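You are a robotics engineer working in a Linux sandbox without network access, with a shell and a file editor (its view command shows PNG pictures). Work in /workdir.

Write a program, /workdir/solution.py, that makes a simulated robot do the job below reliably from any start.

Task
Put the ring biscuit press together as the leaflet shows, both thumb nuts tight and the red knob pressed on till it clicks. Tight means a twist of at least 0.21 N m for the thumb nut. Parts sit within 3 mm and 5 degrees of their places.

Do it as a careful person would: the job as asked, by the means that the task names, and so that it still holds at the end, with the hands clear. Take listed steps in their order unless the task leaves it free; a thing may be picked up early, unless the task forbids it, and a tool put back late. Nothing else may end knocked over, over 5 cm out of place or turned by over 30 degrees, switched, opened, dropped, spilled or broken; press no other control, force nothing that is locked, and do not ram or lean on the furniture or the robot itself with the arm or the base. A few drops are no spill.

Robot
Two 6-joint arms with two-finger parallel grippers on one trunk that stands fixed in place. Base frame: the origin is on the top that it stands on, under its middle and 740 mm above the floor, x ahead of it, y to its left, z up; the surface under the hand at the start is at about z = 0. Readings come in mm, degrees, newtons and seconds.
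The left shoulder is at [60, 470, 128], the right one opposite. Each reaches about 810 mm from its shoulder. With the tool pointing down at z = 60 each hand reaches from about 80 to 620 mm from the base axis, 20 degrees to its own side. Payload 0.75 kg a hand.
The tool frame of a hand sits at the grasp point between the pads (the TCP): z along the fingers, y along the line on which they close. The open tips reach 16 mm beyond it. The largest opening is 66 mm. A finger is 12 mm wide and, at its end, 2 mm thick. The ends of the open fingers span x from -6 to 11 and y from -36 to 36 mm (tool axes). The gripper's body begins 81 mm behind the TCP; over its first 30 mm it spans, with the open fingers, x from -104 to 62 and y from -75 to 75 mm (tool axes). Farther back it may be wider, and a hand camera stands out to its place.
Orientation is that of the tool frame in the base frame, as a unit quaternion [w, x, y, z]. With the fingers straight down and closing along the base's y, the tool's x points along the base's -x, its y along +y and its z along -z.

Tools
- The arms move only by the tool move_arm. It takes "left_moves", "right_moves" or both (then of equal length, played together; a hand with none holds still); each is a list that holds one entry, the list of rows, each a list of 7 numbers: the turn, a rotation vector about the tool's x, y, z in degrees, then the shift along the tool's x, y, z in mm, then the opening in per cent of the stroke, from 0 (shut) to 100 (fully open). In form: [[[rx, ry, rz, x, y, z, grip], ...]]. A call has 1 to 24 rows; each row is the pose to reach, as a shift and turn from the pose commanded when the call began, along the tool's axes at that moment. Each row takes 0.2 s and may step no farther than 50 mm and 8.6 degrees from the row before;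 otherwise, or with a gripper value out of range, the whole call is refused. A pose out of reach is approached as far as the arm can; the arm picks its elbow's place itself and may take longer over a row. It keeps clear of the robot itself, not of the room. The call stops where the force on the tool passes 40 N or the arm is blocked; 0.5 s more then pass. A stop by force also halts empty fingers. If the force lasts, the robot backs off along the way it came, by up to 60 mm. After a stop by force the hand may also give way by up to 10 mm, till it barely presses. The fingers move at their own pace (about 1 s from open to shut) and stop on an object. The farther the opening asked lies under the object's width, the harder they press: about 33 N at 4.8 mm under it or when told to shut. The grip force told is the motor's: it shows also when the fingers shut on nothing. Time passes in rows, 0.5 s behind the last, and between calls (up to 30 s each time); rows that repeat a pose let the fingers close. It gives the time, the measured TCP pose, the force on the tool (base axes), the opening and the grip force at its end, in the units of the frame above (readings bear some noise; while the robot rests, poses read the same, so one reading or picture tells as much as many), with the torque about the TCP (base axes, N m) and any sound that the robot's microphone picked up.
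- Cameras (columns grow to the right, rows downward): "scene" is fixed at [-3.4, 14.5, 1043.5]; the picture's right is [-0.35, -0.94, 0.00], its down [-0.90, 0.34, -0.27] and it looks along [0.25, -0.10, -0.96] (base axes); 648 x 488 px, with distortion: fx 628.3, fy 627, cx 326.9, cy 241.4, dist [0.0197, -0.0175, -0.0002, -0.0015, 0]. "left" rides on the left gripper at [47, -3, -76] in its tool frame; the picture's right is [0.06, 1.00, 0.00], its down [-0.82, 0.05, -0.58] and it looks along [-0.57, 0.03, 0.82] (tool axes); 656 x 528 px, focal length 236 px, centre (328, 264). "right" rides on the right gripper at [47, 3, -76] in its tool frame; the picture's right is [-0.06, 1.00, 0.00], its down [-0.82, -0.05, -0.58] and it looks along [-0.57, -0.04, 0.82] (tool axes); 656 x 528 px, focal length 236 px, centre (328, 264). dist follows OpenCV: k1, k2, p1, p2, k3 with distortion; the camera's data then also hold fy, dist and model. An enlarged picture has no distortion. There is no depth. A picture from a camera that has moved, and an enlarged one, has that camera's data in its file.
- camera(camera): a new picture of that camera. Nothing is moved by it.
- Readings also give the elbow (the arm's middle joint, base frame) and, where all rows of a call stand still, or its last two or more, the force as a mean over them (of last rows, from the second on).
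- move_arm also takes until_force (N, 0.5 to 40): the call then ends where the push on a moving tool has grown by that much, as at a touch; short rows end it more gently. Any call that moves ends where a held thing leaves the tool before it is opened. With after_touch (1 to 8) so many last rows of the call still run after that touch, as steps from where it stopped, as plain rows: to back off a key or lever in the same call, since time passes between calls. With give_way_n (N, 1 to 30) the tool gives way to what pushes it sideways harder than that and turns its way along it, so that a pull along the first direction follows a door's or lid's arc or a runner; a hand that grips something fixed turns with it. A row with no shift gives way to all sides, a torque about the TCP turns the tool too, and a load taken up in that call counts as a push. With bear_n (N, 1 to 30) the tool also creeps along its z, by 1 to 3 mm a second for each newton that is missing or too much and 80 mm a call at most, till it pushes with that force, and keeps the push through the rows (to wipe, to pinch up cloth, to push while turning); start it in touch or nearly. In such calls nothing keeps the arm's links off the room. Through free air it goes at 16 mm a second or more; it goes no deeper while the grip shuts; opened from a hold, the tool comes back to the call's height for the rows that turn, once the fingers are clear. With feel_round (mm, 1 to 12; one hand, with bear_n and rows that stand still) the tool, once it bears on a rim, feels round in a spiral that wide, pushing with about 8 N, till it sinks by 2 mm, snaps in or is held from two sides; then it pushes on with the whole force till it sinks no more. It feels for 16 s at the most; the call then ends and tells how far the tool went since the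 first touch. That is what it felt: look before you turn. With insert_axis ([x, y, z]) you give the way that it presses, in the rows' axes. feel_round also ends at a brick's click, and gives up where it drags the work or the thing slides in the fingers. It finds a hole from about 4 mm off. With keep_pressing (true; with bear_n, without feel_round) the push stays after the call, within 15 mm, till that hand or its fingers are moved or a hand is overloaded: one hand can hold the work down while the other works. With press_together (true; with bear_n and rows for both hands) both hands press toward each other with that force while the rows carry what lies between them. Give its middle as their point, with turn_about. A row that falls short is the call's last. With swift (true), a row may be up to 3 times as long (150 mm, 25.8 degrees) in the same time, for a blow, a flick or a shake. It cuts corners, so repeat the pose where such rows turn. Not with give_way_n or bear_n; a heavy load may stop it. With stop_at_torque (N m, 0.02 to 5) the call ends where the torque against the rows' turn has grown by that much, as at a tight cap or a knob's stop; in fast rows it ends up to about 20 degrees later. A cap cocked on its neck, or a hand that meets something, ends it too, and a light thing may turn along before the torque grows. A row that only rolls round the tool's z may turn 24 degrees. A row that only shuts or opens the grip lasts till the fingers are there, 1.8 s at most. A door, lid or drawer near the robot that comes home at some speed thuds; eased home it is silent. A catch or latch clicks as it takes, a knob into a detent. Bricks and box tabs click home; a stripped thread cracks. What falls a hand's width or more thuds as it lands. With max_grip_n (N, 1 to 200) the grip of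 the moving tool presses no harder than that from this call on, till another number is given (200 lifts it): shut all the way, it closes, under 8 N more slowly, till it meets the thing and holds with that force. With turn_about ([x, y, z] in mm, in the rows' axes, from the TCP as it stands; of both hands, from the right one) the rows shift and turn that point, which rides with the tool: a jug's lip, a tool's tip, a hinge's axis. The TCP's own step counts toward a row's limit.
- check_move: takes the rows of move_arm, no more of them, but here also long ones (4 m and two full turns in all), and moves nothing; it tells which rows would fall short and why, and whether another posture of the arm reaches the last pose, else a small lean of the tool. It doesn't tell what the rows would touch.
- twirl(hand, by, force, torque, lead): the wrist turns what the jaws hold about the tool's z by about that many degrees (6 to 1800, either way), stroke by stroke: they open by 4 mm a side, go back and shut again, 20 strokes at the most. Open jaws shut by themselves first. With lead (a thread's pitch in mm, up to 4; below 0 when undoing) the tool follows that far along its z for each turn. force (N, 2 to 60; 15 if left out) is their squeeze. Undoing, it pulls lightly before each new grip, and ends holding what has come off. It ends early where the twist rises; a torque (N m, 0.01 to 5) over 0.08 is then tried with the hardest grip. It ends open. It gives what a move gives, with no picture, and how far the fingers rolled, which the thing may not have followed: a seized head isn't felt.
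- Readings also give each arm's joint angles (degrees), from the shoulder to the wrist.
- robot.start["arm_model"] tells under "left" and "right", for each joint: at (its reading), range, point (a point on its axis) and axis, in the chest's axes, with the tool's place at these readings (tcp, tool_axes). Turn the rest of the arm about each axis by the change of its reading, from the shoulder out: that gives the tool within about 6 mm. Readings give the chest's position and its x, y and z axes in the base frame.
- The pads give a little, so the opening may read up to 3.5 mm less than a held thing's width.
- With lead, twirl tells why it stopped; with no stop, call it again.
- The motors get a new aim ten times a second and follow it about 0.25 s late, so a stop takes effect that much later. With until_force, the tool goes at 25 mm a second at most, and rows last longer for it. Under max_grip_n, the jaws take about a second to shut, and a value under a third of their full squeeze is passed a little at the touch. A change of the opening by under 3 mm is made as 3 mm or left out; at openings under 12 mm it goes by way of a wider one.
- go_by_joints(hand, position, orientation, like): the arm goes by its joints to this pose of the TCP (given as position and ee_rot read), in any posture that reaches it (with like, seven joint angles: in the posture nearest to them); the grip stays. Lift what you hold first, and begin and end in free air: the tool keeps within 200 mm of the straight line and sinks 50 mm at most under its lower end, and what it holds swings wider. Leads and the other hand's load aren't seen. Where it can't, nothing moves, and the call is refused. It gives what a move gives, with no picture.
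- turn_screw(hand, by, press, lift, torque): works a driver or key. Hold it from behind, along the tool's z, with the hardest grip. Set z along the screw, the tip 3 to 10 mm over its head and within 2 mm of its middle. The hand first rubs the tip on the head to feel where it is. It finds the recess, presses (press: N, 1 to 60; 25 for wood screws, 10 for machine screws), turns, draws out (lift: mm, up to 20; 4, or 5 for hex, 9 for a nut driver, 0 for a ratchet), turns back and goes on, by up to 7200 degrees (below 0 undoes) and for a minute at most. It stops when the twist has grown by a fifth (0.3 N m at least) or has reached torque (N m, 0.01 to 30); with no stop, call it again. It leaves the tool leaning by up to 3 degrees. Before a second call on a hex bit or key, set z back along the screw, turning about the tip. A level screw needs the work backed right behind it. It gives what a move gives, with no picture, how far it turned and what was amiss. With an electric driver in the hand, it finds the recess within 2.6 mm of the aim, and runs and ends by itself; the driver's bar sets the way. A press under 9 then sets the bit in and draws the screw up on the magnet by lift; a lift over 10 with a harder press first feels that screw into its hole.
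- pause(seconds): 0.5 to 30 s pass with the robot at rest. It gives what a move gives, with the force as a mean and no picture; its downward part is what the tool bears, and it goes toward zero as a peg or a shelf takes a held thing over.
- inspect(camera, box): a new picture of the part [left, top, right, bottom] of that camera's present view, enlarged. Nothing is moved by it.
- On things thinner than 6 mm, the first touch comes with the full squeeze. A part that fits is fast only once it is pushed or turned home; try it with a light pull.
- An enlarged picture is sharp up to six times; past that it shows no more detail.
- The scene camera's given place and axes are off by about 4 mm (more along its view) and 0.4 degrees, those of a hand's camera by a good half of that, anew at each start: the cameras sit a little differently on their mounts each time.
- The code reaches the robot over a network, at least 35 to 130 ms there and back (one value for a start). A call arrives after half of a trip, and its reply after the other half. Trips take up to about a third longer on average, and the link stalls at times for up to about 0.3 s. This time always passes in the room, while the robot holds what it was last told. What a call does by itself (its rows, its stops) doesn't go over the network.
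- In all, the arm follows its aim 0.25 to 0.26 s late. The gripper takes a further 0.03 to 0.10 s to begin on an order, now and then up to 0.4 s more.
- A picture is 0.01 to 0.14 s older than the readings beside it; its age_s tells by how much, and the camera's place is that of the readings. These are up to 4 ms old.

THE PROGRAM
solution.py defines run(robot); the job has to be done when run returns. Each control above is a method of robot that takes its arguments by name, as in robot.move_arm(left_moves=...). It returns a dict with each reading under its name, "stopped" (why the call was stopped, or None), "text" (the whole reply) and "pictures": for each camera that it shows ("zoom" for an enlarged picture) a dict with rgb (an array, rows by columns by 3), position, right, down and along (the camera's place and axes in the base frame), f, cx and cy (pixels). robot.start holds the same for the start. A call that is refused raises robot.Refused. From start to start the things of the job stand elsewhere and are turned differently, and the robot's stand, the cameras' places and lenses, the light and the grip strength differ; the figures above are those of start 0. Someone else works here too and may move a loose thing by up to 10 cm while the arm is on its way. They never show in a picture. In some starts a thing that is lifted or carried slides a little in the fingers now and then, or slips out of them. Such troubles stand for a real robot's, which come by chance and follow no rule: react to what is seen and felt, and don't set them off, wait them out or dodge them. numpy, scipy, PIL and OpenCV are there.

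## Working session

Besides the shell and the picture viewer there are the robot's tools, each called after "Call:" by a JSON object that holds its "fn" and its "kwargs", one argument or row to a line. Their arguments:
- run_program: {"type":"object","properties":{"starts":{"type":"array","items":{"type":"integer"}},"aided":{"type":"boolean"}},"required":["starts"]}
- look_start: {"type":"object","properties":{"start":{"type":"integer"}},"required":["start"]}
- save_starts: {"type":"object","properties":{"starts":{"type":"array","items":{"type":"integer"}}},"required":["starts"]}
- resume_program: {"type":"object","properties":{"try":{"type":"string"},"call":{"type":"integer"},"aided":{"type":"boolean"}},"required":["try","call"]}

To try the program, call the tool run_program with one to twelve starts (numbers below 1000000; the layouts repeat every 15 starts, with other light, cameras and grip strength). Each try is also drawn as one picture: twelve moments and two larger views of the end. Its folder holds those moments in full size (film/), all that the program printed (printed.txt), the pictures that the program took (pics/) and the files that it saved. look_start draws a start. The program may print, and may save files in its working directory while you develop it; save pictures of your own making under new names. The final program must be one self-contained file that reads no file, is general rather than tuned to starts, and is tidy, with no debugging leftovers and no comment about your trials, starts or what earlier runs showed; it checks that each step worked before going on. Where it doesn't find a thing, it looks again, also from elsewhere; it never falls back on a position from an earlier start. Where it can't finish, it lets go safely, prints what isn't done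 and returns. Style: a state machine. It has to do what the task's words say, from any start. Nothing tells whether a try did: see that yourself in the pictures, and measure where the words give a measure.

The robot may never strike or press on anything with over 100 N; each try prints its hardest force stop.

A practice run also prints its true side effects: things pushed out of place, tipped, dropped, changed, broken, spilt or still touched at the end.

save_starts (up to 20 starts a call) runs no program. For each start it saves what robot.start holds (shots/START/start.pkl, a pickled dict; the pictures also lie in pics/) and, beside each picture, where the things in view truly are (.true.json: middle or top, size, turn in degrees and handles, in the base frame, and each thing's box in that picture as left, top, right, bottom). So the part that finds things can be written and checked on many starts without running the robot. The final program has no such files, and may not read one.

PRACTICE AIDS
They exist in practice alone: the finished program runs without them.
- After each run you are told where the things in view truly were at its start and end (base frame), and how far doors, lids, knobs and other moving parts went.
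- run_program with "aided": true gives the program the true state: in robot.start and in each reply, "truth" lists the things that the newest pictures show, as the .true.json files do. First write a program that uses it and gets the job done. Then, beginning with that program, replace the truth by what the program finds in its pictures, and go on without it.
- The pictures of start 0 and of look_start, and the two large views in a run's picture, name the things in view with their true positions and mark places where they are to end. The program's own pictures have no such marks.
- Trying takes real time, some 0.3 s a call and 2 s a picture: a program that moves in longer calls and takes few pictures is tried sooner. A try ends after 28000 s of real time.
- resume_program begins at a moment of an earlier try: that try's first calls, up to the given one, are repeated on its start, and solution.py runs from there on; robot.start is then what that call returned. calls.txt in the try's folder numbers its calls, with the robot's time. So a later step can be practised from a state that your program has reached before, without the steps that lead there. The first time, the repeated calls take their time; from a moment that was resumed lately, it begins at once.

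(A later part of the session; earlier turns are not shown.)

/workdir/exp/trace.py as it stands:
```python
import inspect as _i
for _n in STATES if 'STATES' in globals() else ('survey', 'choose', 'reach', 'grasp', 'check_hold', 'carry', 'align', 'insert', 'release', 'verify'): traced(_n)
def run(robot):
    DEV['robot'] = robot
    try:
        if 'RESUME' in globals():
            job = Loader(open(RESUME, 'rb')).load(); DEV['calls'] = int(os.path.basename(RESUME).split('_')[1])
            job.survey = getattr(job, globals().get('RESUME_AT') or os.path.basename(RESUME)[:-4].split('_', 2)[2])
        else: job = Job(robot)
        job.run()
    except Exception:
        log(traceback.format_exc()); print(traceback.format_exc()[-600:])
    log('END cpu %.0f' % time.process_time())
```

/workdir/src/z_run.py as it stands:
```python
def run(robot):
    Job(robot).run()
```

View /workdir/view/m.png

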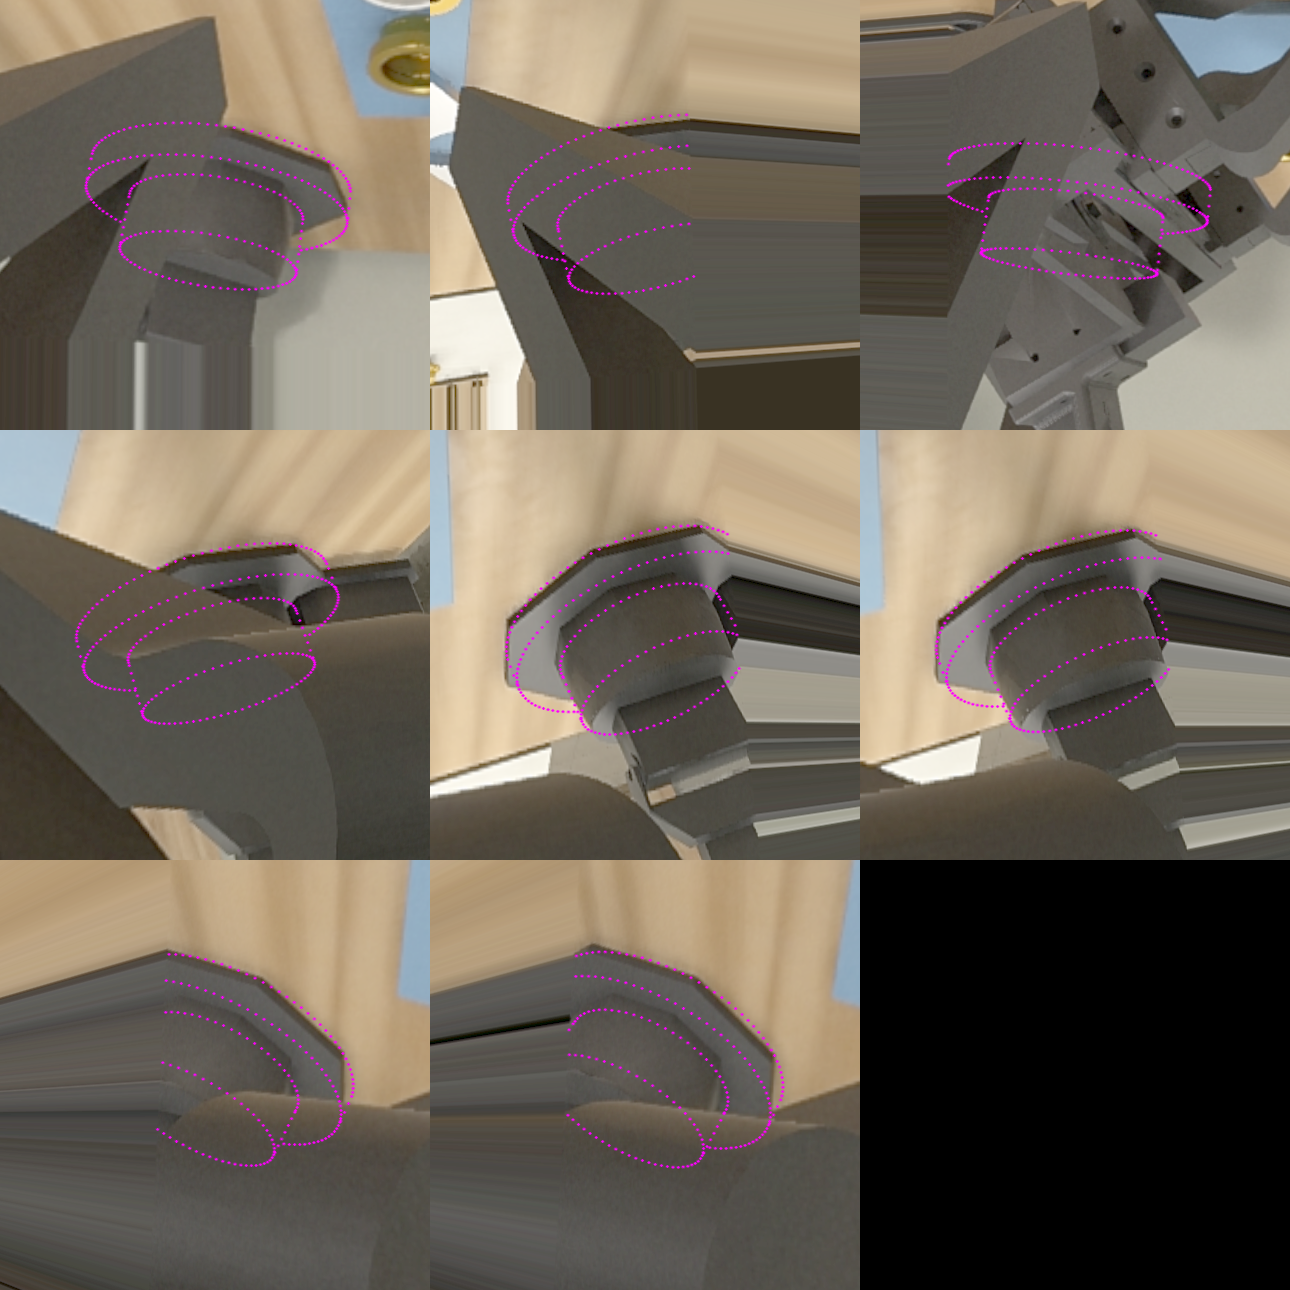

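```bash
cd /workdir; wc -l src/* exp/*.py; cat build.sh
```

```text
   126 src/a_geom.py
   205 src/b_shapes.py
    60 src/c_parts.py
   196 src/d_fit.py
    79 src/e_kin.py
    71 src/f_model.py
   118 src/g_arm.py
   306 src/h_plan.py
    92 src/i_rig.py
   212 src/x_job.py
    91 src/y_dev.py
     2 src/z_run.py
    18 exp/aided.py
    52 exp/base.py
    30 exp/dims.py
    26 exp/e1.py
    31 exp/e2.py
    30 exp/e3.py
    24 exp/e3b.py
    14 exp/e4.py
    22 exp/e5.py
    50 exp/mock.py
    48 exp/off.py
    60 exp/off_old.py
    16 exp/t1.py
    13 exp/trace.py
  1992 total
#!/bin/bash
# ./build.sh            -> final solution.py ; ./build.sh dev [extra files] -> with logging
cd /workdir
if [ "$1" = dev ]; then shift; cat src/[a-x]_*.py src/y_dev.py "$@" exp/trace.py > solution.py
else cat src/[a-x]_*.py src/z_run.py > solution.py; fi
python -m py_compile solution.py
```

```bash
cd /workdir; cat src/a_geom.py src/b_shapes.py src/c_parts.py
```

```text
from functools import cached_property, lru_cache

import cv2
import numpy as np
from scipy.spatial import ConvexHull
from scipy.spatial.transform import Rotation

X, Y, Z = np.eye(3)
SKEW = np.array([np.cross(np.eye(3), axis).ravel() for axis in (X, Y, Z)])


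# ---------------------------------------------------------------- geometry

def unit(v):
    v = np.asarray(v, float)
    return v / np.maximum(norm(v), 1e-12)[..., None]


def norm(v):
    return np.sqrt(np.einsum('...i,...i', v, v))


def rot(vector):
    """Rotation matrix of a rotation vector in degrees; a stack of vectors gives a stack of matrices."""
    vector = np.radians(np.asarray(vector, float))
    if vector.ndim == 1:
        return cv2.Rodrigues(vector)[0]
    turn = norm(vector)[:, None, None] + 1e-12
    skew = (vector @ SKEW).reshape(-1, 3, 3) / turn
    return np.eye(3) + np.sin(turn) * skew + (1 - np.cos(turn)) * skew @ skew


def about(axis, degrees):
    return rot(np.multiply.outer(degrees, axis))


def rotvec(R):
    return np.degrees(Rotation.from_matrix(R).as_rotvec())


def angle(a, b):
    return np.degrees(np.arccos(np.clip(np.sum(unit(a) * unit(b), -1), -1, 1)))


def swing(a, b):
    """The smallest rotation that takes direction a to direction b."""
    axis = np.cross(unit(a), unit(b))
    if norm(axis) < 1e-9:
        axis = np.cross(a, X if abs(unit(a)[0]) < 0.9 else Y)
    return about(unit(axis), angle(a, b))


def heading(v):
    return np.degrees(np.arctan2(v[..., 1], v[..., 0]))


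def level(azimuth):
    turn = np.radians(azimuth)
    return np.stack([np.cos(turn), np.sin(turn), 0 * turn], -1)


def flat(v):
    return v * np.array([1, 1, 0])


def wrap(degrees):
    return (degrees + 180.0) % 360.0 - 180.0


def apply(R, v):
    return (R @ v[..., None])[..., 0]


class Pose:
    """A rigid transform, or a stack of them; p is in mm."""

    def __init__(self, R=np.eye(3), p=(0, 0, 0)):
        self.R, self.p = np.asarray(R, float), np.asarray(p, float)
        if self.R.shape[:-2] != self.p.shape[:-1]:
            count = np.broadcast_shapes(self.R.shape[:-2], self.p.shape[:-1])
            self.R, self.p = np.broadcast_to(self.R, count + (3, 3)), np.broadcast_to(self.p, count + (3,))

    @staticmethod
    def join(poses):
        return Pose(np.concatenate([pose.R.reshape(-1, 3, 3) for pose in poses]),
                    np.concatenate([pose.p.reshape(-1, 3) for pose in poses]))

    def __getitem__(self, index):
        return Pose(self.R[index], self.p[index])

    def __len__(self):
        return len(self.p)

    def __matmul__(self, other):
        return Pose(self.R @ other.R, apply(self.R, other.p) + self.p)

    def __call__(self, points):
        origin = self.p if self.p.ndim == 1 or np.ndim(points) == 1 else self.p[:, None]
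        return np.asarray(points, float) @ np.swapaxes(self.R, -1, -2) + origin

    def local(self, points):
        return (np.asarray(points, float) - self.p) @ self.R

    def inv(self):
        back = np.swapaxes(self.R, -1, -2)
        return Pose(back, -apply(back, self.p))

    def shifted(self, shift):
        return Pose(self.R, self.p + shift)

    def turned(self, R, pivot):
        return Pose(R @ self.R, apply(R, self.p - pivot) + pivot)

    def toward(self, other, share):
        return Pose(about(rotvec(other.R @ self.R.T), share) @ self.R,
                    self.p + np.multiply.outer(share, other.p - self.p))

    def gap(self, other):
        """Distance (mm) and turn (degrees) to another pose."""
        return norm(other.p - self.p), norm(rotvec(other.R @ np.swapaxes(self.R, -1, -2)))

    @property
    def axis(self):
        return self.R[..., 2]


# ---------------------------------------------------------------- shapes

def slab(start, step, low, high):
    """Where rays start + t * step lie between two bounds, as an interval of t."""
    step = np.where(np.abs(step) < 1e-9, 1e-9, step)
    a, b = (low - start) / step, (high - start) / step
    return np.minimum(a, b), np.maximum(a, b)


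def disc(start, step, centre, radius):
    """Where rays lie within a circle of the xy plane, as an interval of t."""
    ox, oy = start[:, 0] - centre[0], start[:, 1] - centre[1]
    a = step[:, 0] ** 2 + step[:, 1] ** 2 + 1e-12
    b = (ox * step[:, 0] + oy * step[:, 1]) / a
    square = b * b - (ox * ox + oy * oy - radius * radius) / a
    root = np.sqrt(np.maximum(square, 0))
    return np.where(square > 0, -b - root, np.inf), np.where(square > 0, -b + root, -np.inf)


def line_points(a, b, out, spacing):
    count = max(int(norm(b - a) / spacing), 1)
    points = a + np.outer((np.arange(count) + 0.5) / count, b - a)
    return points, np.tile(unit(b - a), (count, 1)), np.tile(out, (count, 1))


class Solid:
    """An upright prism: a disc (size is its radius) or a rectangle (size: half sides), with round holes."""

    def __init__(self, size, low, high, centre=(0, 0), holes=()):
        self.size, self.low, self.high = size, low, high
        self.centre, self.holes = np.array(centre, float), holes
        self.round = np.isscalar(size)

    def blocks(self, start, step):
        near, far = slab(start[:, 2], step[:, 2], self.low, self.high)
        spans = [disc(start, step, self.centre, self.size)] if self.round else [
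            slab(start[:, i] - self.centre[i], step[:, i], -self.size[i], self.size[i]) for i in (0, 1)]
        for a, b in spans + [(0.0, 1.0)]:
            near, far = np.maximum(near, a), np.minimum(far, b)
        hit = near < far
        for centre, radius in self.holes:
            a, b = disc(start, step, centre, radius)
            hit &= ~((a <= near) & (b >= far))
        return hit

    def distance(self, points):
        """Signed distance of points."""
        aside = points[..., :2] - self.centre
        up = np.maximum(self.low - points[..., 2], points[..., 2] - self.high)
        if self.round:
            sides = [np.hypot(aside[..., 0], aside[..., 1]) - self.size, up]
        else:
            sides = [np.abs(aside[..., 0]) - self.size[0], np.abs(aside[..., 1]) - self.size[1], up]
        for centre, radius in self.holes:
            sides[0] = np.maximum(sides[0], radius - norm(points[..., :2] - centre))
        return np.sqrt(sum(np.maximum(s, 0) ** 2 for s in sides)) + np.minimum(np.maximum.reduce(sides), 0)


class Shape:
    """The solids of a thing and the edges that it shows in a picture."""

    def __init__(self):
        self.solids, self.rings, self.walls, self.lines, self.fillets = [], [], [], [], []
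        self.low, self.high = np.full(3, np.inf), np.full(3, -np.inf)

    def add(self, solid):
        self.solids.append(solid)
        self.low = np.minimum(self.low, [*(solid.centre - solid.size), solid.low])
        self.high = np.maximum(self.high, [*(solid.centre + solid.size), solid.high])

    def turned(self, profile, centre=(0, 0), smooth=()):
        """Add a turned body. The (radius, z) profile runs out along the bottom, up the outside and back in.
        The corners listed in smooth show only where they are the outline."""
        points = np.array(profile, float)
        for i, point in enumerate(points):
            before, after = points[i - 1], points[(i + 1) % len(points)]
            normals = [unit([d[1], -d[0]]) for d in (point - before, after - point)]
            if point[0] > 0:
                self.rings.append((centre, point, normals, i in smooth))
            if normals[1][0] > 0.05:
                self.walls.append((centre, point, after, normals[1]))
        heights = np.unique(points[:, 1])
        for low, high in zip(heights, heights[1:]):
            radii = sorted(min(np.interp([low, high], *np.array(sorted([a[::-1], b[::-1]], key=tuple)).T))
                           for a, b in zip(points, np.roll(points, -1, 0))
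                           if min(a[1], b[1]) <= low and max(a[1], b[1]) >= high)
            holes = [(centre, radii[0])] if radii[0] > 0 else []
            self.add(Solid(radii[-1], low, high, centre, holes))
        return self

    def plate(self, length, width, height, holes=(), fillet=0.0, feet=0.0):
        """Add a plate that stands on z = 0; holes are (x, radius) along its middle line."""
        half, middle = np.array([length, width, height - feet]) / 2, Z * (height + feet) / 2
        for along in range(3):
            i, j = [k for k in range(3) if k != along]
            for a, b in ((1, 1), (1, -1), (-1, 1), (-1, -1)):
                first, second, reach = np.eye(3)[i] * a, np.eye(3)[j] * b, np.eye(3)[along] * (half - fillet)
                at = middle + (first + second) * (half - fillet)
                (self.fillets if fillet else self.lines).append((at - reach, at + reach, first, second, fillet))
        for x, radius in holes:
            for z, face in ((0, -1), (height, 1)):
                self.rings.append(((x, 0), np.array([radius, z]), [np.array([-1, 0]), np.array([0, face])], False))
        shave = 0.3 * fillet
        self.add(Solid(half[:2] - shave, 0, height - shave, holes=[((x, 0), r) for x, r in holes]))
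        return self

    def edges(self, eye, spacing):
        """Points on the edges that face an eye, with their tangents and the directions out of the solid."""
        found = []
        for centre, (radius, z), normals, smooth in self.rings:
            count = max(int(2 * np.pi * radius / spacing), 10)
            turn = (np.arange(count) + 0.5) * 2 * np.pi / count
            radial = np.stack([np.cos(turn), np.sin(turn), 0 * turn], 1)
            points = radial * radius + [centre[0], centre[1], z]
            faces = [radial * n[0] + Z * n[1] for n in normals]
            front = [np.sum(face * (eye - points), 1) > 0 for face in faces]
            keep = front[0] ^ front[1] if smooth else front[0] | front[1]
            tangents = np.stack([-radial[:, 1], radial[:, 0], 0 * turn], 1)
            found.append((points[keep], tangents[keep], unit(faces[0] + faces[1])[keep]))
        for centre, a, b, normal in self.walls:
            to_eye = eye - [centre[0], centre[1], a[1]]
            cosine = (a[0] - to_eye[2] * normal[1] / normal[0]) / max(np.hypot(*to_eye[:2]), 1e-6)
            if abs(cosine) < 1:
                for side in (1, -1):
                    radial = level(heading(to_eye) + side * np.degrees(np.arccos(cosine)))
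                    ends = [radial * r + [centre[0], centre[1], z] for r, z in (a, b)]
                    found.append(line_points(*ends, radial * normal[0] + Z * normal[1], spacing))
        for a, b, first, second, _ in self.lines:
            if max(first @ (eye - a), second @ (eye - a)) > 0:
                found.append(line_points(a, b, unit(first + second), spacing))
        for a, b, first, second, radius in self.fillets:
            u, v = first @ (eye - a), second @ (eye - a)
            if u * v < 0:
                out = unit(first * abs(v) + second * abs(u))
                found.append(line_points(a + radius * out, b + radius * out, out, spacing))
        return [np.concatenate(part) for part in zip(*found)]

    def blocks(self, start, step):
        return np.logical_or.reduce([solid.blocks(start, step) for solid in self.solids])

    def distance(self, points):
        return np.minimum.reduce([solid.distance(points) for solid in self.solids])


class Hull:
    """A convex shape. Of its outline, only what lies beyond a given z is taken for an edge."""

    def __init__(self, corners, beyond=-np.inf):
        self.hull, self.beyond = ConvexHull(corners), beyond
        self.planes = self.hull.equations
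        self.low, self.high = self.hull.min_bound, self.hull.max_bound

    def edges(self, eye, spacing):
        front = self.planes[:, :3] @ eye + self.planes[:, 3] > 0
        found = []
        for face in np.flatnonzero(front):
            for k, beside in enumerate(self.hull.neighbors[face]):
                if not front[beside]:
                    a, b = self.hull.points[np.delete(self.hull.simplices[face], k)]
                    found.append(line_points(a, b, unit(self.planes[face, :3] + self.planes[beside, :3]), spacing))
        points, tangents, outs = [np.concatenate(part) for part in zip(*found or [np.zeros((3, 0, 3))])]
        keep = points[:, 2] > self.beyond
        return points[keep], tangents[keep], outs[keep]

    def blocks(self, start, step):
        height, rate = start @ self.planes[:, :3].T + self.planes[:, 3], step @ self.planes[:, :3].T
        crossing = -height / np.where(np.abs(rate) < 1e-9, 1e-9, rate)
        near, far = np.where(rate < 0, crossing, 0).max(1), np.where(rate >= 0, crossing, 1).min(1)
        return np.maximum(near, 0) < np.minimum(far, 1)

    def distance(self, points):
        return (points @ self.planes[:, :3].T + self.planes[:, 3]).max(-1)


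class Body:
    """A shape at a pose."""

    def __init__(self, kind, pose, shape=None):
        self.kind, self.pose, self.shape = kind, pose, shape or SHAPES[kind]
        self.centre = (self.shape.low + self.shape.high) / 2
        self.radius = norm(self.shape.high - self.centre)

    def at(self, pose):
        return Body(self.kind, pose, self.shape)

    def moved(self, motion):
        return self.at(motion @ self.pose)

    def blocks(self, points, eye):
        """Which points the body hides from an eye."""
        rays, to_middle = eye - points, self.middle - points
        along = np.clip(np.sum(rays * to_middle, 1) / np.sum(rays * rays, 1), 0, 1)
        hidden = norm(to_middle - rays * along[:, None]) < self.radius
        if hidden.any():
            hidden[hidden] = self.shape.blocks(self.pose.local(points[hidden]), rays[hidden] @ self.pose.R)
        return hidden

    def distance(self, points):
        return self.shape.distance(self.pose.local(points))

    @property
    def middle(self):
        return self.pose(self.centre)


# ---------------------------------------------------------------- the press and its parts (mm)

POST_X, POST_TOP, PITCH = 62.0, 200.0, 1.25


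def stand_shape():
    shape = Shape().plate(190, 110, 19, fillet=3.5, feet=2.6).turned([(27.3, 19), (33, 19), (33, 22.8), (27.3, 22.8)])
    for x in (-POST_X, POST_X):
        shape.turned([(0, 19), (9, 19), (9, 75), (5, 75), (5, 181.5), (3.9, 181.5), (3.9, 197.5), (2.9, POST_TOP),
                      (0, POST_TOP)], (x, 0), smooth=(5, 6))
    return shape


SHAPES = {
    'stand': stand_shape(),
    'dish': Shape().turned([(0, 0), (25, 0), (25, 18), (22, 18), (22, 3), (0, 3)]),
    'yoke': Shape().plate(156, 58, 10, [(-POST_X, 5.5), (0, 24), (POST_X, 5.5)]),
    'cup': Shape().turned([(15.5, 0), (23.5, 0), (23.5, 14), (28, 14), (28, 23), (21.7, 23), (20.6, 21.5),
                           (20.6, 3.5), (15.5, 3.5)]),
    'die': Shape().turned([(16.6, 0), (20, 0), (20, 4.4), (16.6, 4.4)])
                  .turned([(0, 0), (5.8, 0), (5.8, 30), (0, 30)]),
    'barrel': Shape().turned([(18.2, 0), (20, 0), (20, 88), (18.2, 88)]),
    'plunger': Shape().turned([(0, 0), (17.2, 0), (17.2, 15), (5, 15), (5, 127), (3.8, 128), (0, 128)]),
    'sleeve': Shape().turned([(5.5, 0), (9, 0), (9, 85), (5.5, 85)]),
    'bridge': Shape().plate(156, 30, 12, [(-POST_X, 5.5), (0, 6), (POST_X, 5.5)]),
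    'nut': Shape().turned([(4.2, 0), (8, 0), (8, 6), (13.8, 6), (13.8, 16), (4.2, 16)]),
    'knob': Shape().turned([(5.9, 0), (14, 0), (14, 13.5), (21, 16), (21, 24.7), (17.5, 28.5), (10, 31.2), (0, 32),
                            (0, 18), (5.9, 18)], smooth=(4, 5, 6)),
    'board': Shape().plate(220, 220, 8, fillet=1.5),
    'leaflet': Hull(np.array([(x, y, z) for x, z in ((-96, 0), (38, 265), (96, 0)) for y in (-210, 210)])),
}


class Kind:
    """How a part is handled. seat: the height of its bottom when in place. width: what the fingers span.
    holds: heights of the pads on it, or for a plate places along it, best first. gates: heights over the seat
    where it has to find a hole or a post. lean: the range of the tool's tilt from its axis when it is put in place.
    rests: tilts at which it may be put down. reversible: whether either end may be up."""

    def __init__(self, seat, width, holds, gates, lean=(0, 95), rests=(0,), reversible=False, plate=False):
        self.seat, self.width, self.holds, self.gates, self.lean = seat, width, holds, gates, lean
        self.rests, self.reversible, self.plate = rests, reversible, plate


KINDS = {
    'dish': Kind(19, 50, (14, 17, 9), (4,), rests=(0, 90)),
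    'yoke': Kind(75, 58, (0, -8, 8, -16, 16), (125, 107), lean=(-45, 45), reversible=True, plate=True),
    'cup': Kind(71, 56, (24.5, 26), (14,), rests=(0, 80)),
    'die': Kind(74.5, 11.6, (27, 24), (19.5,), rests=(0, 65)),
    'barrel': Kind(79, 40, (66, 55, 44, 76), (25, 15), reversible=True),
    'plunger': Kind(104.5, 10, (85, 100, 75), (62.5,), rests=(0, 84)),
    'sleeve': Kind(85, 18, (68, 55, 43), (115, 97), reversible=True),
    'bridge': Kind(170, 30, (0, -8, 8), (62.5, 30, 12), lean=(-45, 45), reversible=True, plate=True),
    'nut': Kind(195, 27.6, (12, 14, 10), (5,), lean=(0, 65), rests=(0, 90)),
    'knob': Kind(218, 42, (21, 19), (14.5,), rests=(0, 66, 80, 90)),
}
LEAFLET_ORDER = [('dish', 0), ('yoke', 0), ('cup', 0), ('die', 0), ('barrel', 0), ('plunger', 0), ('sleeve', -1),
                 ('sleeve', 1), ('bridge', 0), ('nut', -1), ('nut', 1), ('knob', 0)]
```

```bash
cd /workdir; cat src/d_fit.py src/e_kin.py src/f_model.py
```

```text
# ---------------------------------------------------------------- pictures and edge fitting

EDGE, BINS = 0.09, 8


def bins_of(normals):
    return np.round(heading(normals) / 180 * BINS).astype(int) % BINS


class View:
    """A pinhole picture; the camera pose's axes are the picture's right, down and viewing direction."""

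    def __init__(self, rgb, camera, f, centre, screens=(), valid=None):
        self.rgb, self.camera, self.f, self.centre = rgb, camera, f, np.array(centre, float)
        self.screens = list(screens)
        self.valid = np.ones(rgb.shape[:2], np.uint8) if valid is None else valid

    @cached_property
    def tone(self):
        """The picture on a scale where dark and bright edges count alike."""
        return cv2.GaussianBlur(np.log(self.rgb.astype(np.float32) + 20), (0, 0), 0.7)

    @cached_property
    def maps(self):
        """How clear an edge there is at each pixel, for each direction of its normal; in five ever halved sizes."""
        gx, gy = (cv2.Sobel(self.tone, cv2.CV_32F, *order, scale=0.25) for order in ((1, 0), (0, 1)))
        xx, xy, yy = ((a * b) @ np.ones(3, np.float32) for a, b in ((gx, gx), (gx, gy), (gy, gy)))
        inner, maps = cv2.erode(self.valid, np.ones((5, 5), np.uint8)), []
        for c, s, _ in level(np.arange(BINS) * 180 / BINS).astype(np.float32):
            across = c * c * xx + 2 * c * s * xy + s * s * yy
            share = across / (xx + yy + 1e-9)
            maps.append(across / (across + EDGE ** 2) * share * share * share * inner)
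        sizes = [maps]
        for _ in range(4):
            sizes.append([cv2.dilate(each, np.ones((2, 2), np.uint8))[1::2, 1::2] for each in sizes[-1]])
        return [np.stack([cv2.GaussianBlur(each, (0, 0), 0.8) for each in maps]) for maps in sizes]

    def response(self, points, normals, blur):
        """How clear an edge there is within about blur pixels of each point."""
        halvings = int(np.clip(np.round(np.log2(blur)), 0, 4))
        maps, index = self.maps[halvings], ((self.project(points) + 0.5) / 2 ** halvings).astype(int)
        u, v = np.clip(index[..., 0], 0, maps.shape[2] - 1), np.clip(index[..., 1], 0, maps.shape[1] - 1)
        return np.where((u == index[..., 0]) & (v == index[..., 1]), maps[bins_of(normals), v, u], 0.25)

    def project(self, points):
        local = self.camera.local(points)
        return self.centre + self.f * local[..., :2] / np.maximum(local[..., 2:], 1e-3)

    def ray(self, pixel):
        return unit(self.camera.R @ np.append((np.asarray(pixel) - self.centre) / self.f, 1))

    def on_plane(self, pixel, z):
        ray = self.ray(pixel)
        return self.camera.p + ray * (z - self.camera.p[2]) / min(ray[2], -1e-3)

    def inside(self, pixels, margin=2):
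        size = np.array(self.valid.shape[::-1])
        within = np.all((pixels >= margin) & (pixels < size - 1 - margin), -1)
        index = np.clip(pixels, 0, size - 1).astype(int)
        return within & (self.valid[index[..., 1], index[..., 0]] > 0)

    def scale(self, point):
        """Millimetres to the pixel at a point."""
        return max(self.camera.local(point)[2], 20.0) / self.f

    def aimed(self, point, grain, size):
        """The same picture from a camera turned straight at a point, with grain mm to the pixel there."""
        camera = self.camera.turned(swing(self.camera.axis, point - self.camera.p), self.camera.p)
        f, centre = norm(point - camera.p) / grain, (size - 1) / 2
        source = np.array([[self.f, 0, self.centre[0]], [0, self.f, self.centre[1]], [0, 0, 1]])
        target = np.array([[f, 0, centre], [0, f, centre], [0, 0, 1]])
        warp = target @ camera.R.T @ self.camera.R @ np.linalg.inv(source)
        shrink = grain / self.scale(point)
        rgb = cv2.GaussianBlur(self.rgb, (0, 0), 0.4 * shrink) if shrink > 1.3 else self.rgb
        rgb = cv2.warpPerspective(rgb, warp, (size, size), borderMode=cv2.BORDER_REPLICATE)
        valid = cv2.warpPerspective(self.valid, warp, (size, size), flags=cv2.INTER_NEAREST)
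        return View(rgb, camera, f, (centre, centre), self.screens, valid)

    def outline(self, bodies, others=(), step=5.0):
        """Visible edge points of bodies: their places, pixels and normals in the picture."""
        eye, found = self.camera.p, []
        for body in bodies:
            spacing = max(step * self.scale(body.middle), 0.5)
            points, tangents, outs = body.shape.edges(body.pose.local(eye), spacing)
            found.append((body.pose(points), tangents @ body.pose.R.T, outs @ body.pose.R.T))
        points, tangents, outs = [np.concatenate(part) for part in zip(*found)]
        keep = self.inside(self.project(points)) & (self.camera.local(points)[:, 2] > 10)
        points, tangents, lifted = points[keep], tangents[keep], (points + 0.25 * outs)[keep]
        for body in [*bodies, *others, *self.screens]:
            keep = ~body.blocks(lifted, eye)
            points, tangents, lifted = points[keep], tangents[keep], lifted[keep]
        pixels = self.project(points)
        along = unit(self.project(points + 0.05 * tangents) - pixels)
        return points, pixels, np.stack([-along[:, 1], along[:, 0]], 1)

    def slopes(self, points, normals, pivot):
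        """How far edge points move along their normals in the picture with a shift and a turn about a pivot."""
        local = self.camera.local(points)
        slope = np.column_stack([normals, -np.sum(normals * local[:, :2], 1) / local[:, 2]])
        pull = (slope * self.f / local[:, 2:]) @ self.camera.R.T
        return np.hstack([pull, np.radians(np.cross(points - pivot, pull))])

    def contrast(self, pixels, normals, reach):
        """Edge strength along each normal, at offsets -reach ... reach pixels."""
        offsets = np.arange(-reach - 1, reach + 2, dtype=float)
        line = pixels[:, None] + normals[:, None] * offsets[None, :, None]
        along = np.stack([normals[:, 1], -normals[:, 0]], 1)[:, None]
        tone = sum(cv2.remap(self.tone, (line + along * t).astype(np.float32), None, cv2.INTER_LINEAR,
                             borderMode=cv2.BORDER_REPLICATE) for t in (-1.5, 0, 1.5)) / 3
        return np.linalg.norm(tone[:, 2:] - tone[:, :-2], axis=2) * self.inside(line[:, 1:-1], 1)

    def match(self, pixels, normals, spread):
        """For each edge point the offset to the likeliest edge in the picture, and how clear that edge is."""
        reach = int(np.ceil(2.2 * spread)) + 2
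        strength = self.contrast(pixels, normals, reach)
        before, here, after = strength[:, :-2], strength[:, 1:-1], strength[:, 2:]
        peak = (here >= before) & (here > after)
        offsets = np.arange(1 - reach, reach) + 0.5 * (after - before) / np.maximum(2 * here - before - after, 1e-6)
        clear = np.where(peak, here ** 2 / (here ** 2 + EDGE ** 2), 0)
        best = np.argmax(clear * np.exp(-0.5 * (np.where(peak, offsets, 0) / spread) ** 2), 1)
        rows = np.arange(len(pixels))
        return np.where(peak[rows, best], offsets[rows, best], 0), clear[rows, best]


class Fit:
    """A rigid motion that lays bodies on their edges in pictures. The score is the share of edge points that agree;
    doubt is the covariance of the shift (mm) and turn (degrees) at the pivot."""

    def __init__(self, motion=Pose(), score=0.0, count=0, doubt=None, pivot=None):
        self.motion, self.score, self.count, self.doubt, self.pivot = motion, score, count, doubt, pivot


def within(shift, turn):
    """The covariance of a pose that may be off by a shift and a turn, each one number or along the base's axes."""
    return np.diag(np.concatenate([np.broadcast_to(shift, 3), np.broadcast_to(turn, 3)]) ** 2.0)


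def motion_of(change, pivot):
    return Pose().turned(rot(change[..., 3:]), pivot).shifted(change[..., :3])


def change_of(motion, pivot):
    return np.concatenate([motion(pivot) - pivot, rotvec(motion.R)])


def refine(views, bodies, others, doubt, pivot, motion=Pose(), spreads=(3, 2, 1.5, 1, 1)):
    """Refine the common pose of bodies, beginning at a motion; spreads are the search widths in pixels."""
    prior, fit = np.linalg.inv(doubt), Fit()
    for spread in spreads:
        moved, centre, seen = [body.moved(motion) for body in bodies], motion(pivot), []
        for view in views:
            points, pixels, normals = view.outline(moved, others)
            if len(points):
                seen.append((view.slopes(points, normals, centre), *view.match(pixels, normals, spread)))
        if sum(len(part[1]) for part in seen) < 12:
            return Fit()
        slopes, offsets, clear = [np.concatenate(part) for part in zip(*seen)]
        so_far, change = change_of(motion, pivot), np.zeros(6)
        for _ in range(4):
            weights = clear / (1 + ((offsets - slopes @ change) / (0.6 * spread)) ** 2) ** 2 / (2 + 2 * spread ** 2)
            normal = (slopes.T * weights) @ slopes + prior
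            change = np.linalg.solve(normal, slopes.T @ (weights * offsets) - prior @ so_far)
        motion = motion_of(change, centre) @ motion
        agree = clear * np.exp(-0.5 * ((offsets - slopes @ change) / 0.9) ** 2)
        fit = Fit(motion, float(agree.mean()), len(agree), np.linalg.inv(normal), pivot)
    return fit


def locate(views, bodies, others, doubt, pivot=None):
    """Fit bodies whose pose is in doubt: a swarm of poses is bred on ever finer edge maps, and its best are refined."""
    pivot = bodies[0].middle if pivot is None else pivot
    outlines = [(view, *view.outline(bodies, others)) for view in views]
    count = sum(len(points) for _, points, _, _ in outlines)
    if count < 12:
        return Fit()
    slopes = np.vstack([view.slopes(points, normals, pivot) for view, points, _, normals in outlines])
    metric, prior, skip = slopes.T @ slopes / count, np.linalg.inv(doubt), count // 200 + 1
    random, swarm = np.random.default_rng(0), np.zeros((1, 6))
    blur = np.sqrt(np.trace(metric @ doubt))
    jitter = 1.5 * doubt
    for blur in np.geomspace(np.clip(blur / 2.5, 1.5, 16), 1.2, 6):
        young = swarm[random.integers(len(swarm), size=1200)]
        swarm = np.vstack([swarm, young + random.normal(size=young.shape) @ np.linalg.cholesky(jitter).T])
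        motions = motion_of(swarm, pivot)
        scores = sum(view.response(motions(points[::skip]), normals[::skip], blur).sum(1)
                     for view, points, _, normals in outlines) * skip / count
        swarm = swarm[np.argsort(0.004 * np.sum(swarm @ prior * swarm, 1) - scores)[:40]]
        jitter = np.linalg.inv(2 * prior + 2 * metric / blur ** 2)
    starts = [np.zeros(6)]
    for change in swarm:
        if all((change - start) @ metric @ (change - start) > 2 for start in starts) and len(starts) < 4:
            starts.append(change)
    fits = [refine(views, bodies, others, doubt, pivot, motion_of(start, pivot)) for start in starts]
    return max(fits, key=lambda fit: fit.score * fit.count / (fit.count + 20))


# ---------------------------------------------------------------- the arm's build

SHOULDERS = {'left': np.array([60, 470, 128.0]), 'right': np.array([60, -470, 128.0])}
UPPER_ARM, UPPER_BEND, FOREARM, HAND = 305.85, 11.227, 300.0, 199.7
TOOL_AXES = np.array([[0, 0, 1], [0, 1, 0], [-1, 0, 0.0]])
JOINT_LOW = np.array([-170, -95, 28, -150, 12, -168.0])
JOINT_HIGH = np.array([170, 66, 168, 150, 119, 168.0])
OPEN = 66.0
PAD = np.array([3.0, 0, 9.0])
FINGER = np.array([(16.5, -1.1, 8.7, 0, 2.4), (-33, -21.1, 18.1, 6.1, 26.4), (-58, -29, 28, 9, 28)])


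def tool_rotation(azimuth, tilt):
    """The tool pointing down, leaning by tilt toward an azimuth, with its camera on the near side."""
    return about(Z, azimuth) @ about(Y, 90 - tilt) @ TOOL_AXES


def chain(shoulder, q):
    """Tool pose, and a point on and the direction of each joint's axis."""
    q = np.asarray(q).T
    waist = about(Z, q[0])
    elbow = shoulder + (waist @ about(Y, q[1] + UPPER_BEND))[..., 2] * UPPER_ARM
    fore = waist @ about(Y, q[1] + q[2] - 90)
    wrist = elbow + fore[..., 0] * FOREARM
    rolled = fore @ about(X, q[3])
    R = rolled @ about(Y, q[4]) @ about(X, q[5]) @ TOOL_AXES
    points = np.stack(np.broadcast_arrays(shoulder, shoulder, elbow, wrist, wrist, wrist), -2)
    axes = np.stack([waist[..., 2], waist[..., 1], waist[..., 1], fore[..., 0], rolled[..., 1], R[..., 2]], -2)
    return Pose(R, wrist + R[..., 2] * HAND), points, axes


def joints_for(shoulder, tool):
    """Joint angles (elbow up, wrist bent down) for a tool pose, or as near to it as the arm stretches."""
    to_wrist = tool.p - tool.axis * HAND - shoulder
    span = np.clip(norm(to_wrist), 10, UPPER_ARM + FOREARM - 1e-3)
    rise = 90 - angle(to_wrist, Z)
    at_shoulder, at_wrist = (np.degrees(np.arccos(np.clip((span ** 2 + a ** 2 - b ** 2) / (2 * span * a), -1, 1)))
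                             for a, b in ((UPPER_ARM, FOREARM), (FOREARM, UPPER_ARM)))
    waist, lift, dip = heading(to_wrist), 90 - rise - at_shoulder - UPPER_BEND, at_wrist - rise
    M = about(Y, -dip) @ about(Z, -waist) @ tool.R @ TOOL_AXES.T
    hand = np.degrees([np.arctan2(M[..., 1, 0], -M[..., 2, 0]), np.arccos(np.clip(M[..., 0, 0], -1, 1)),
                       np.arctan2(M[..., 0, 1], M[..., 0, 2])])
    return np.stack([waist, lift, dip - lift + 90, *hand], -1)


def finger(side, width, grown=0.0):
    """The hull of a finger in the tool frame; grown, it is the part of the picture that the finger may hide."""
    rows = FINGER if grown else FINGER[:2]
    corners = [(x, side * (width / 2 + y), z + grown) for z, x0, x1, y0, y1 in rows
               for x in (x0 - grown, x1 + grown) for y in (y0 - grown, y1 + grown)]
    if grown:
        corners += [(x, side * (width / 2 + y), -81) for x in (-24, 24) for y in (2, 32)]
    return Hull(np.array(corners), beyond=-10)


@lru_cache(None)
def finger_balls(width):
    """Balls (x, y, z, radius) that fill the fingers in the tool frame."""
    balls = []
    for z in (15, 11, 6, 0, -8, -18, -30, -44):
        x0, x1, y0, y1 = (np.interp(z, FINGER[::-1, 0], column) for column in FINGER[::-1, 1:].T)
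        radius = (y1 - y0) / 2
        balls += [(x, side * (width / 2 + y0 + radius), z, radius) for side in (1, -1)
                  for x in np.linspace(x0 + 0.7 * radius, x1 - 0.7 * radius, 4)]
    return np.array(balls)


@lru_cache(None)
def palm_balls(width):
    """Balls that fill the rest of the hand: finger roots, rail, both cameras and the wrist."""
    balls = [(x, side * (width / 2 + 18), z, 13) for side in (1, -1) for x, z in ((-17, -54), (17, -54), (0, -70))]
    balls += [(x, y, -93, 14) for x in (-10, 10) for y in np.linspace(-65, 65, 9)]
    balls += [(x, y, -102, 5) for x in (-29, 29) for y in np.linspace(-70, 70, 11)]
    balls += [(52, 0, -85, 13), (33, 0, -90, 8), (-30, 0, -97, 9), (-48, 0, -132, 14)]
    balls += [(x, y, z, 15) for x, z in ((-91, -117), (-70, -129)) for y in (-10, 10)]
    balls += [(-8, 0, -125, 30), (0, 0, -160, 38), (0, 0, -200, 45)]
    return np.array(balls, float)


class ArmModel:
    """Where the hand truly is for a reading. A Kalman filter learns, from pictures of the stand, the joints' offsets
    and sag, the arm's mounting, and a last twist that holds only near the posture where it was seen."""
    SPREAD = np.array([0.8] * 3 + [2.0] * 3 + [0.0, 0.5, 0.5, 1.0, 1.0, 0.0] + [4, 4, 2, 0.3, 0.3, 0.3] + [0.8] * 3 + [0.2] * 3)
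    SAG = np.array([0.0, 0.0, 0.0, 0.0, 0.0, 0.0])

    def __init__(self, shoulder):
        self.shoulder, self.seen_at = shoulder, None
        self.state = np.concatenate([np.zeros(6), self.SAG, np.zeros(12)])
        self.doubt = np.diag(self.SPREAD ** 2)

    def loads(self, q):
        """Gravity's torque at each joint, in units of its own."""
        tool, points, axes = chain(self.shoulder, q)
        masses = [(1, 0.8, (points[..., 1, :] + points[..., 2, :]) / 2),
                  (2, 0.8, (points[..., 2, :] + points[..., 3, :]) / 2), (5, 1.0, tool.p - 100 * tool.axis)]
        torques = sum(mass * np.sum(axes * np.cross(at[..., None, :] - points, -Z), -1) * (np.arange(6) <= last)
                      for last, mass, at in masses)
        return torques / [1, 800, 400, 100, 100, 100]

    def nearness(self, q):
        return 0.0 * q[..., 0] if self.seen_at is None else np.exp(-(norm(q - self.seen_at) / 50) ** 2)

    def true(self, q):
        offsets, sag, base, local = self.state.reshape(4, 6)
        tool = chain(self.shoulder, q + offsets + sag * self.loads(q))[0]
        tool = tool.turned(rot(base[3:]), self.shoulder).shifted(base[:3])
        twist = np.multiply.outer(self.nearness(q), local)
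        return Pose(rot(twist[..., 3:]) @ tool.R, tool.p + twist[..., :3])

    def joints(self, pose):
        """The readings at which the hand truly is at a pose."""
        q = wanted = joints_for(self.shoulder, pose)
        for _ in range(4):
            q = q + wrap(wanted - joints_for(self.shoulder, self.true(q)))
        return q

    def move_to(self, q):
        keep = np.concatenate([np.ones(18), np.full(6, min(self.nearness(q), 0.95))])
        self.state[18:] *= self.nearness(q)
        self.doubt = self.doubt * np.outer(keep, keep) + np.diag(self.SPREAD ** 2 * (1 - keep ** 2))
        self.seen_at = q

    def slopes(self, q, pivot):
        """How a point that rides with the hand shifts and turns with each of the model's numbers."""
        def turns(axes, origins):
            return np.hstack([np.radians(np.cross(axes, pivot - origins)), axes])

        tool, points, axes = chain(self.shoulder, q)
        joints, shifts = turns(axes, points), np.eye(3, 6)
        return np.vstack([joints, joints * self.loads(q)[:, None], shifts, turns(np.eye(3), self.shoulder),
                          shifts, turns(np.eye(3), tool.p)]).T

    def expected(self, q, point):
        """The covariance with which a thing at a point may appear shifted and turned from the hand."""
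        self.move_to(q)
        slopes = self.slopes(q, point)
        return 2 * slopes @ self.doubt @ slopes.T + within(1.5, 0.4)

    def learn(self, q, fit):
        """Take in the fit of something whose place is known, seen from the hand at the readings q."""
        wanted = fit.motion.inv() @ self.true(q)
        slopes = self.slopes(q, fit.pivot)
        gain = self.doubt @ slopes.T @ np.linalg.inv(slopes @ self.doubt @ slopes.T + fit.doubt)
        before = self.state.copy()
        for _ in range(3):
            error = change_of(wanted @ self.true(q).inv(), fit.pivot)
            self.state = before + gain @ (error + slopes @ (self.state - before))
        self.doubt = self.doubt - gain @ slopes @ self.doubt
```

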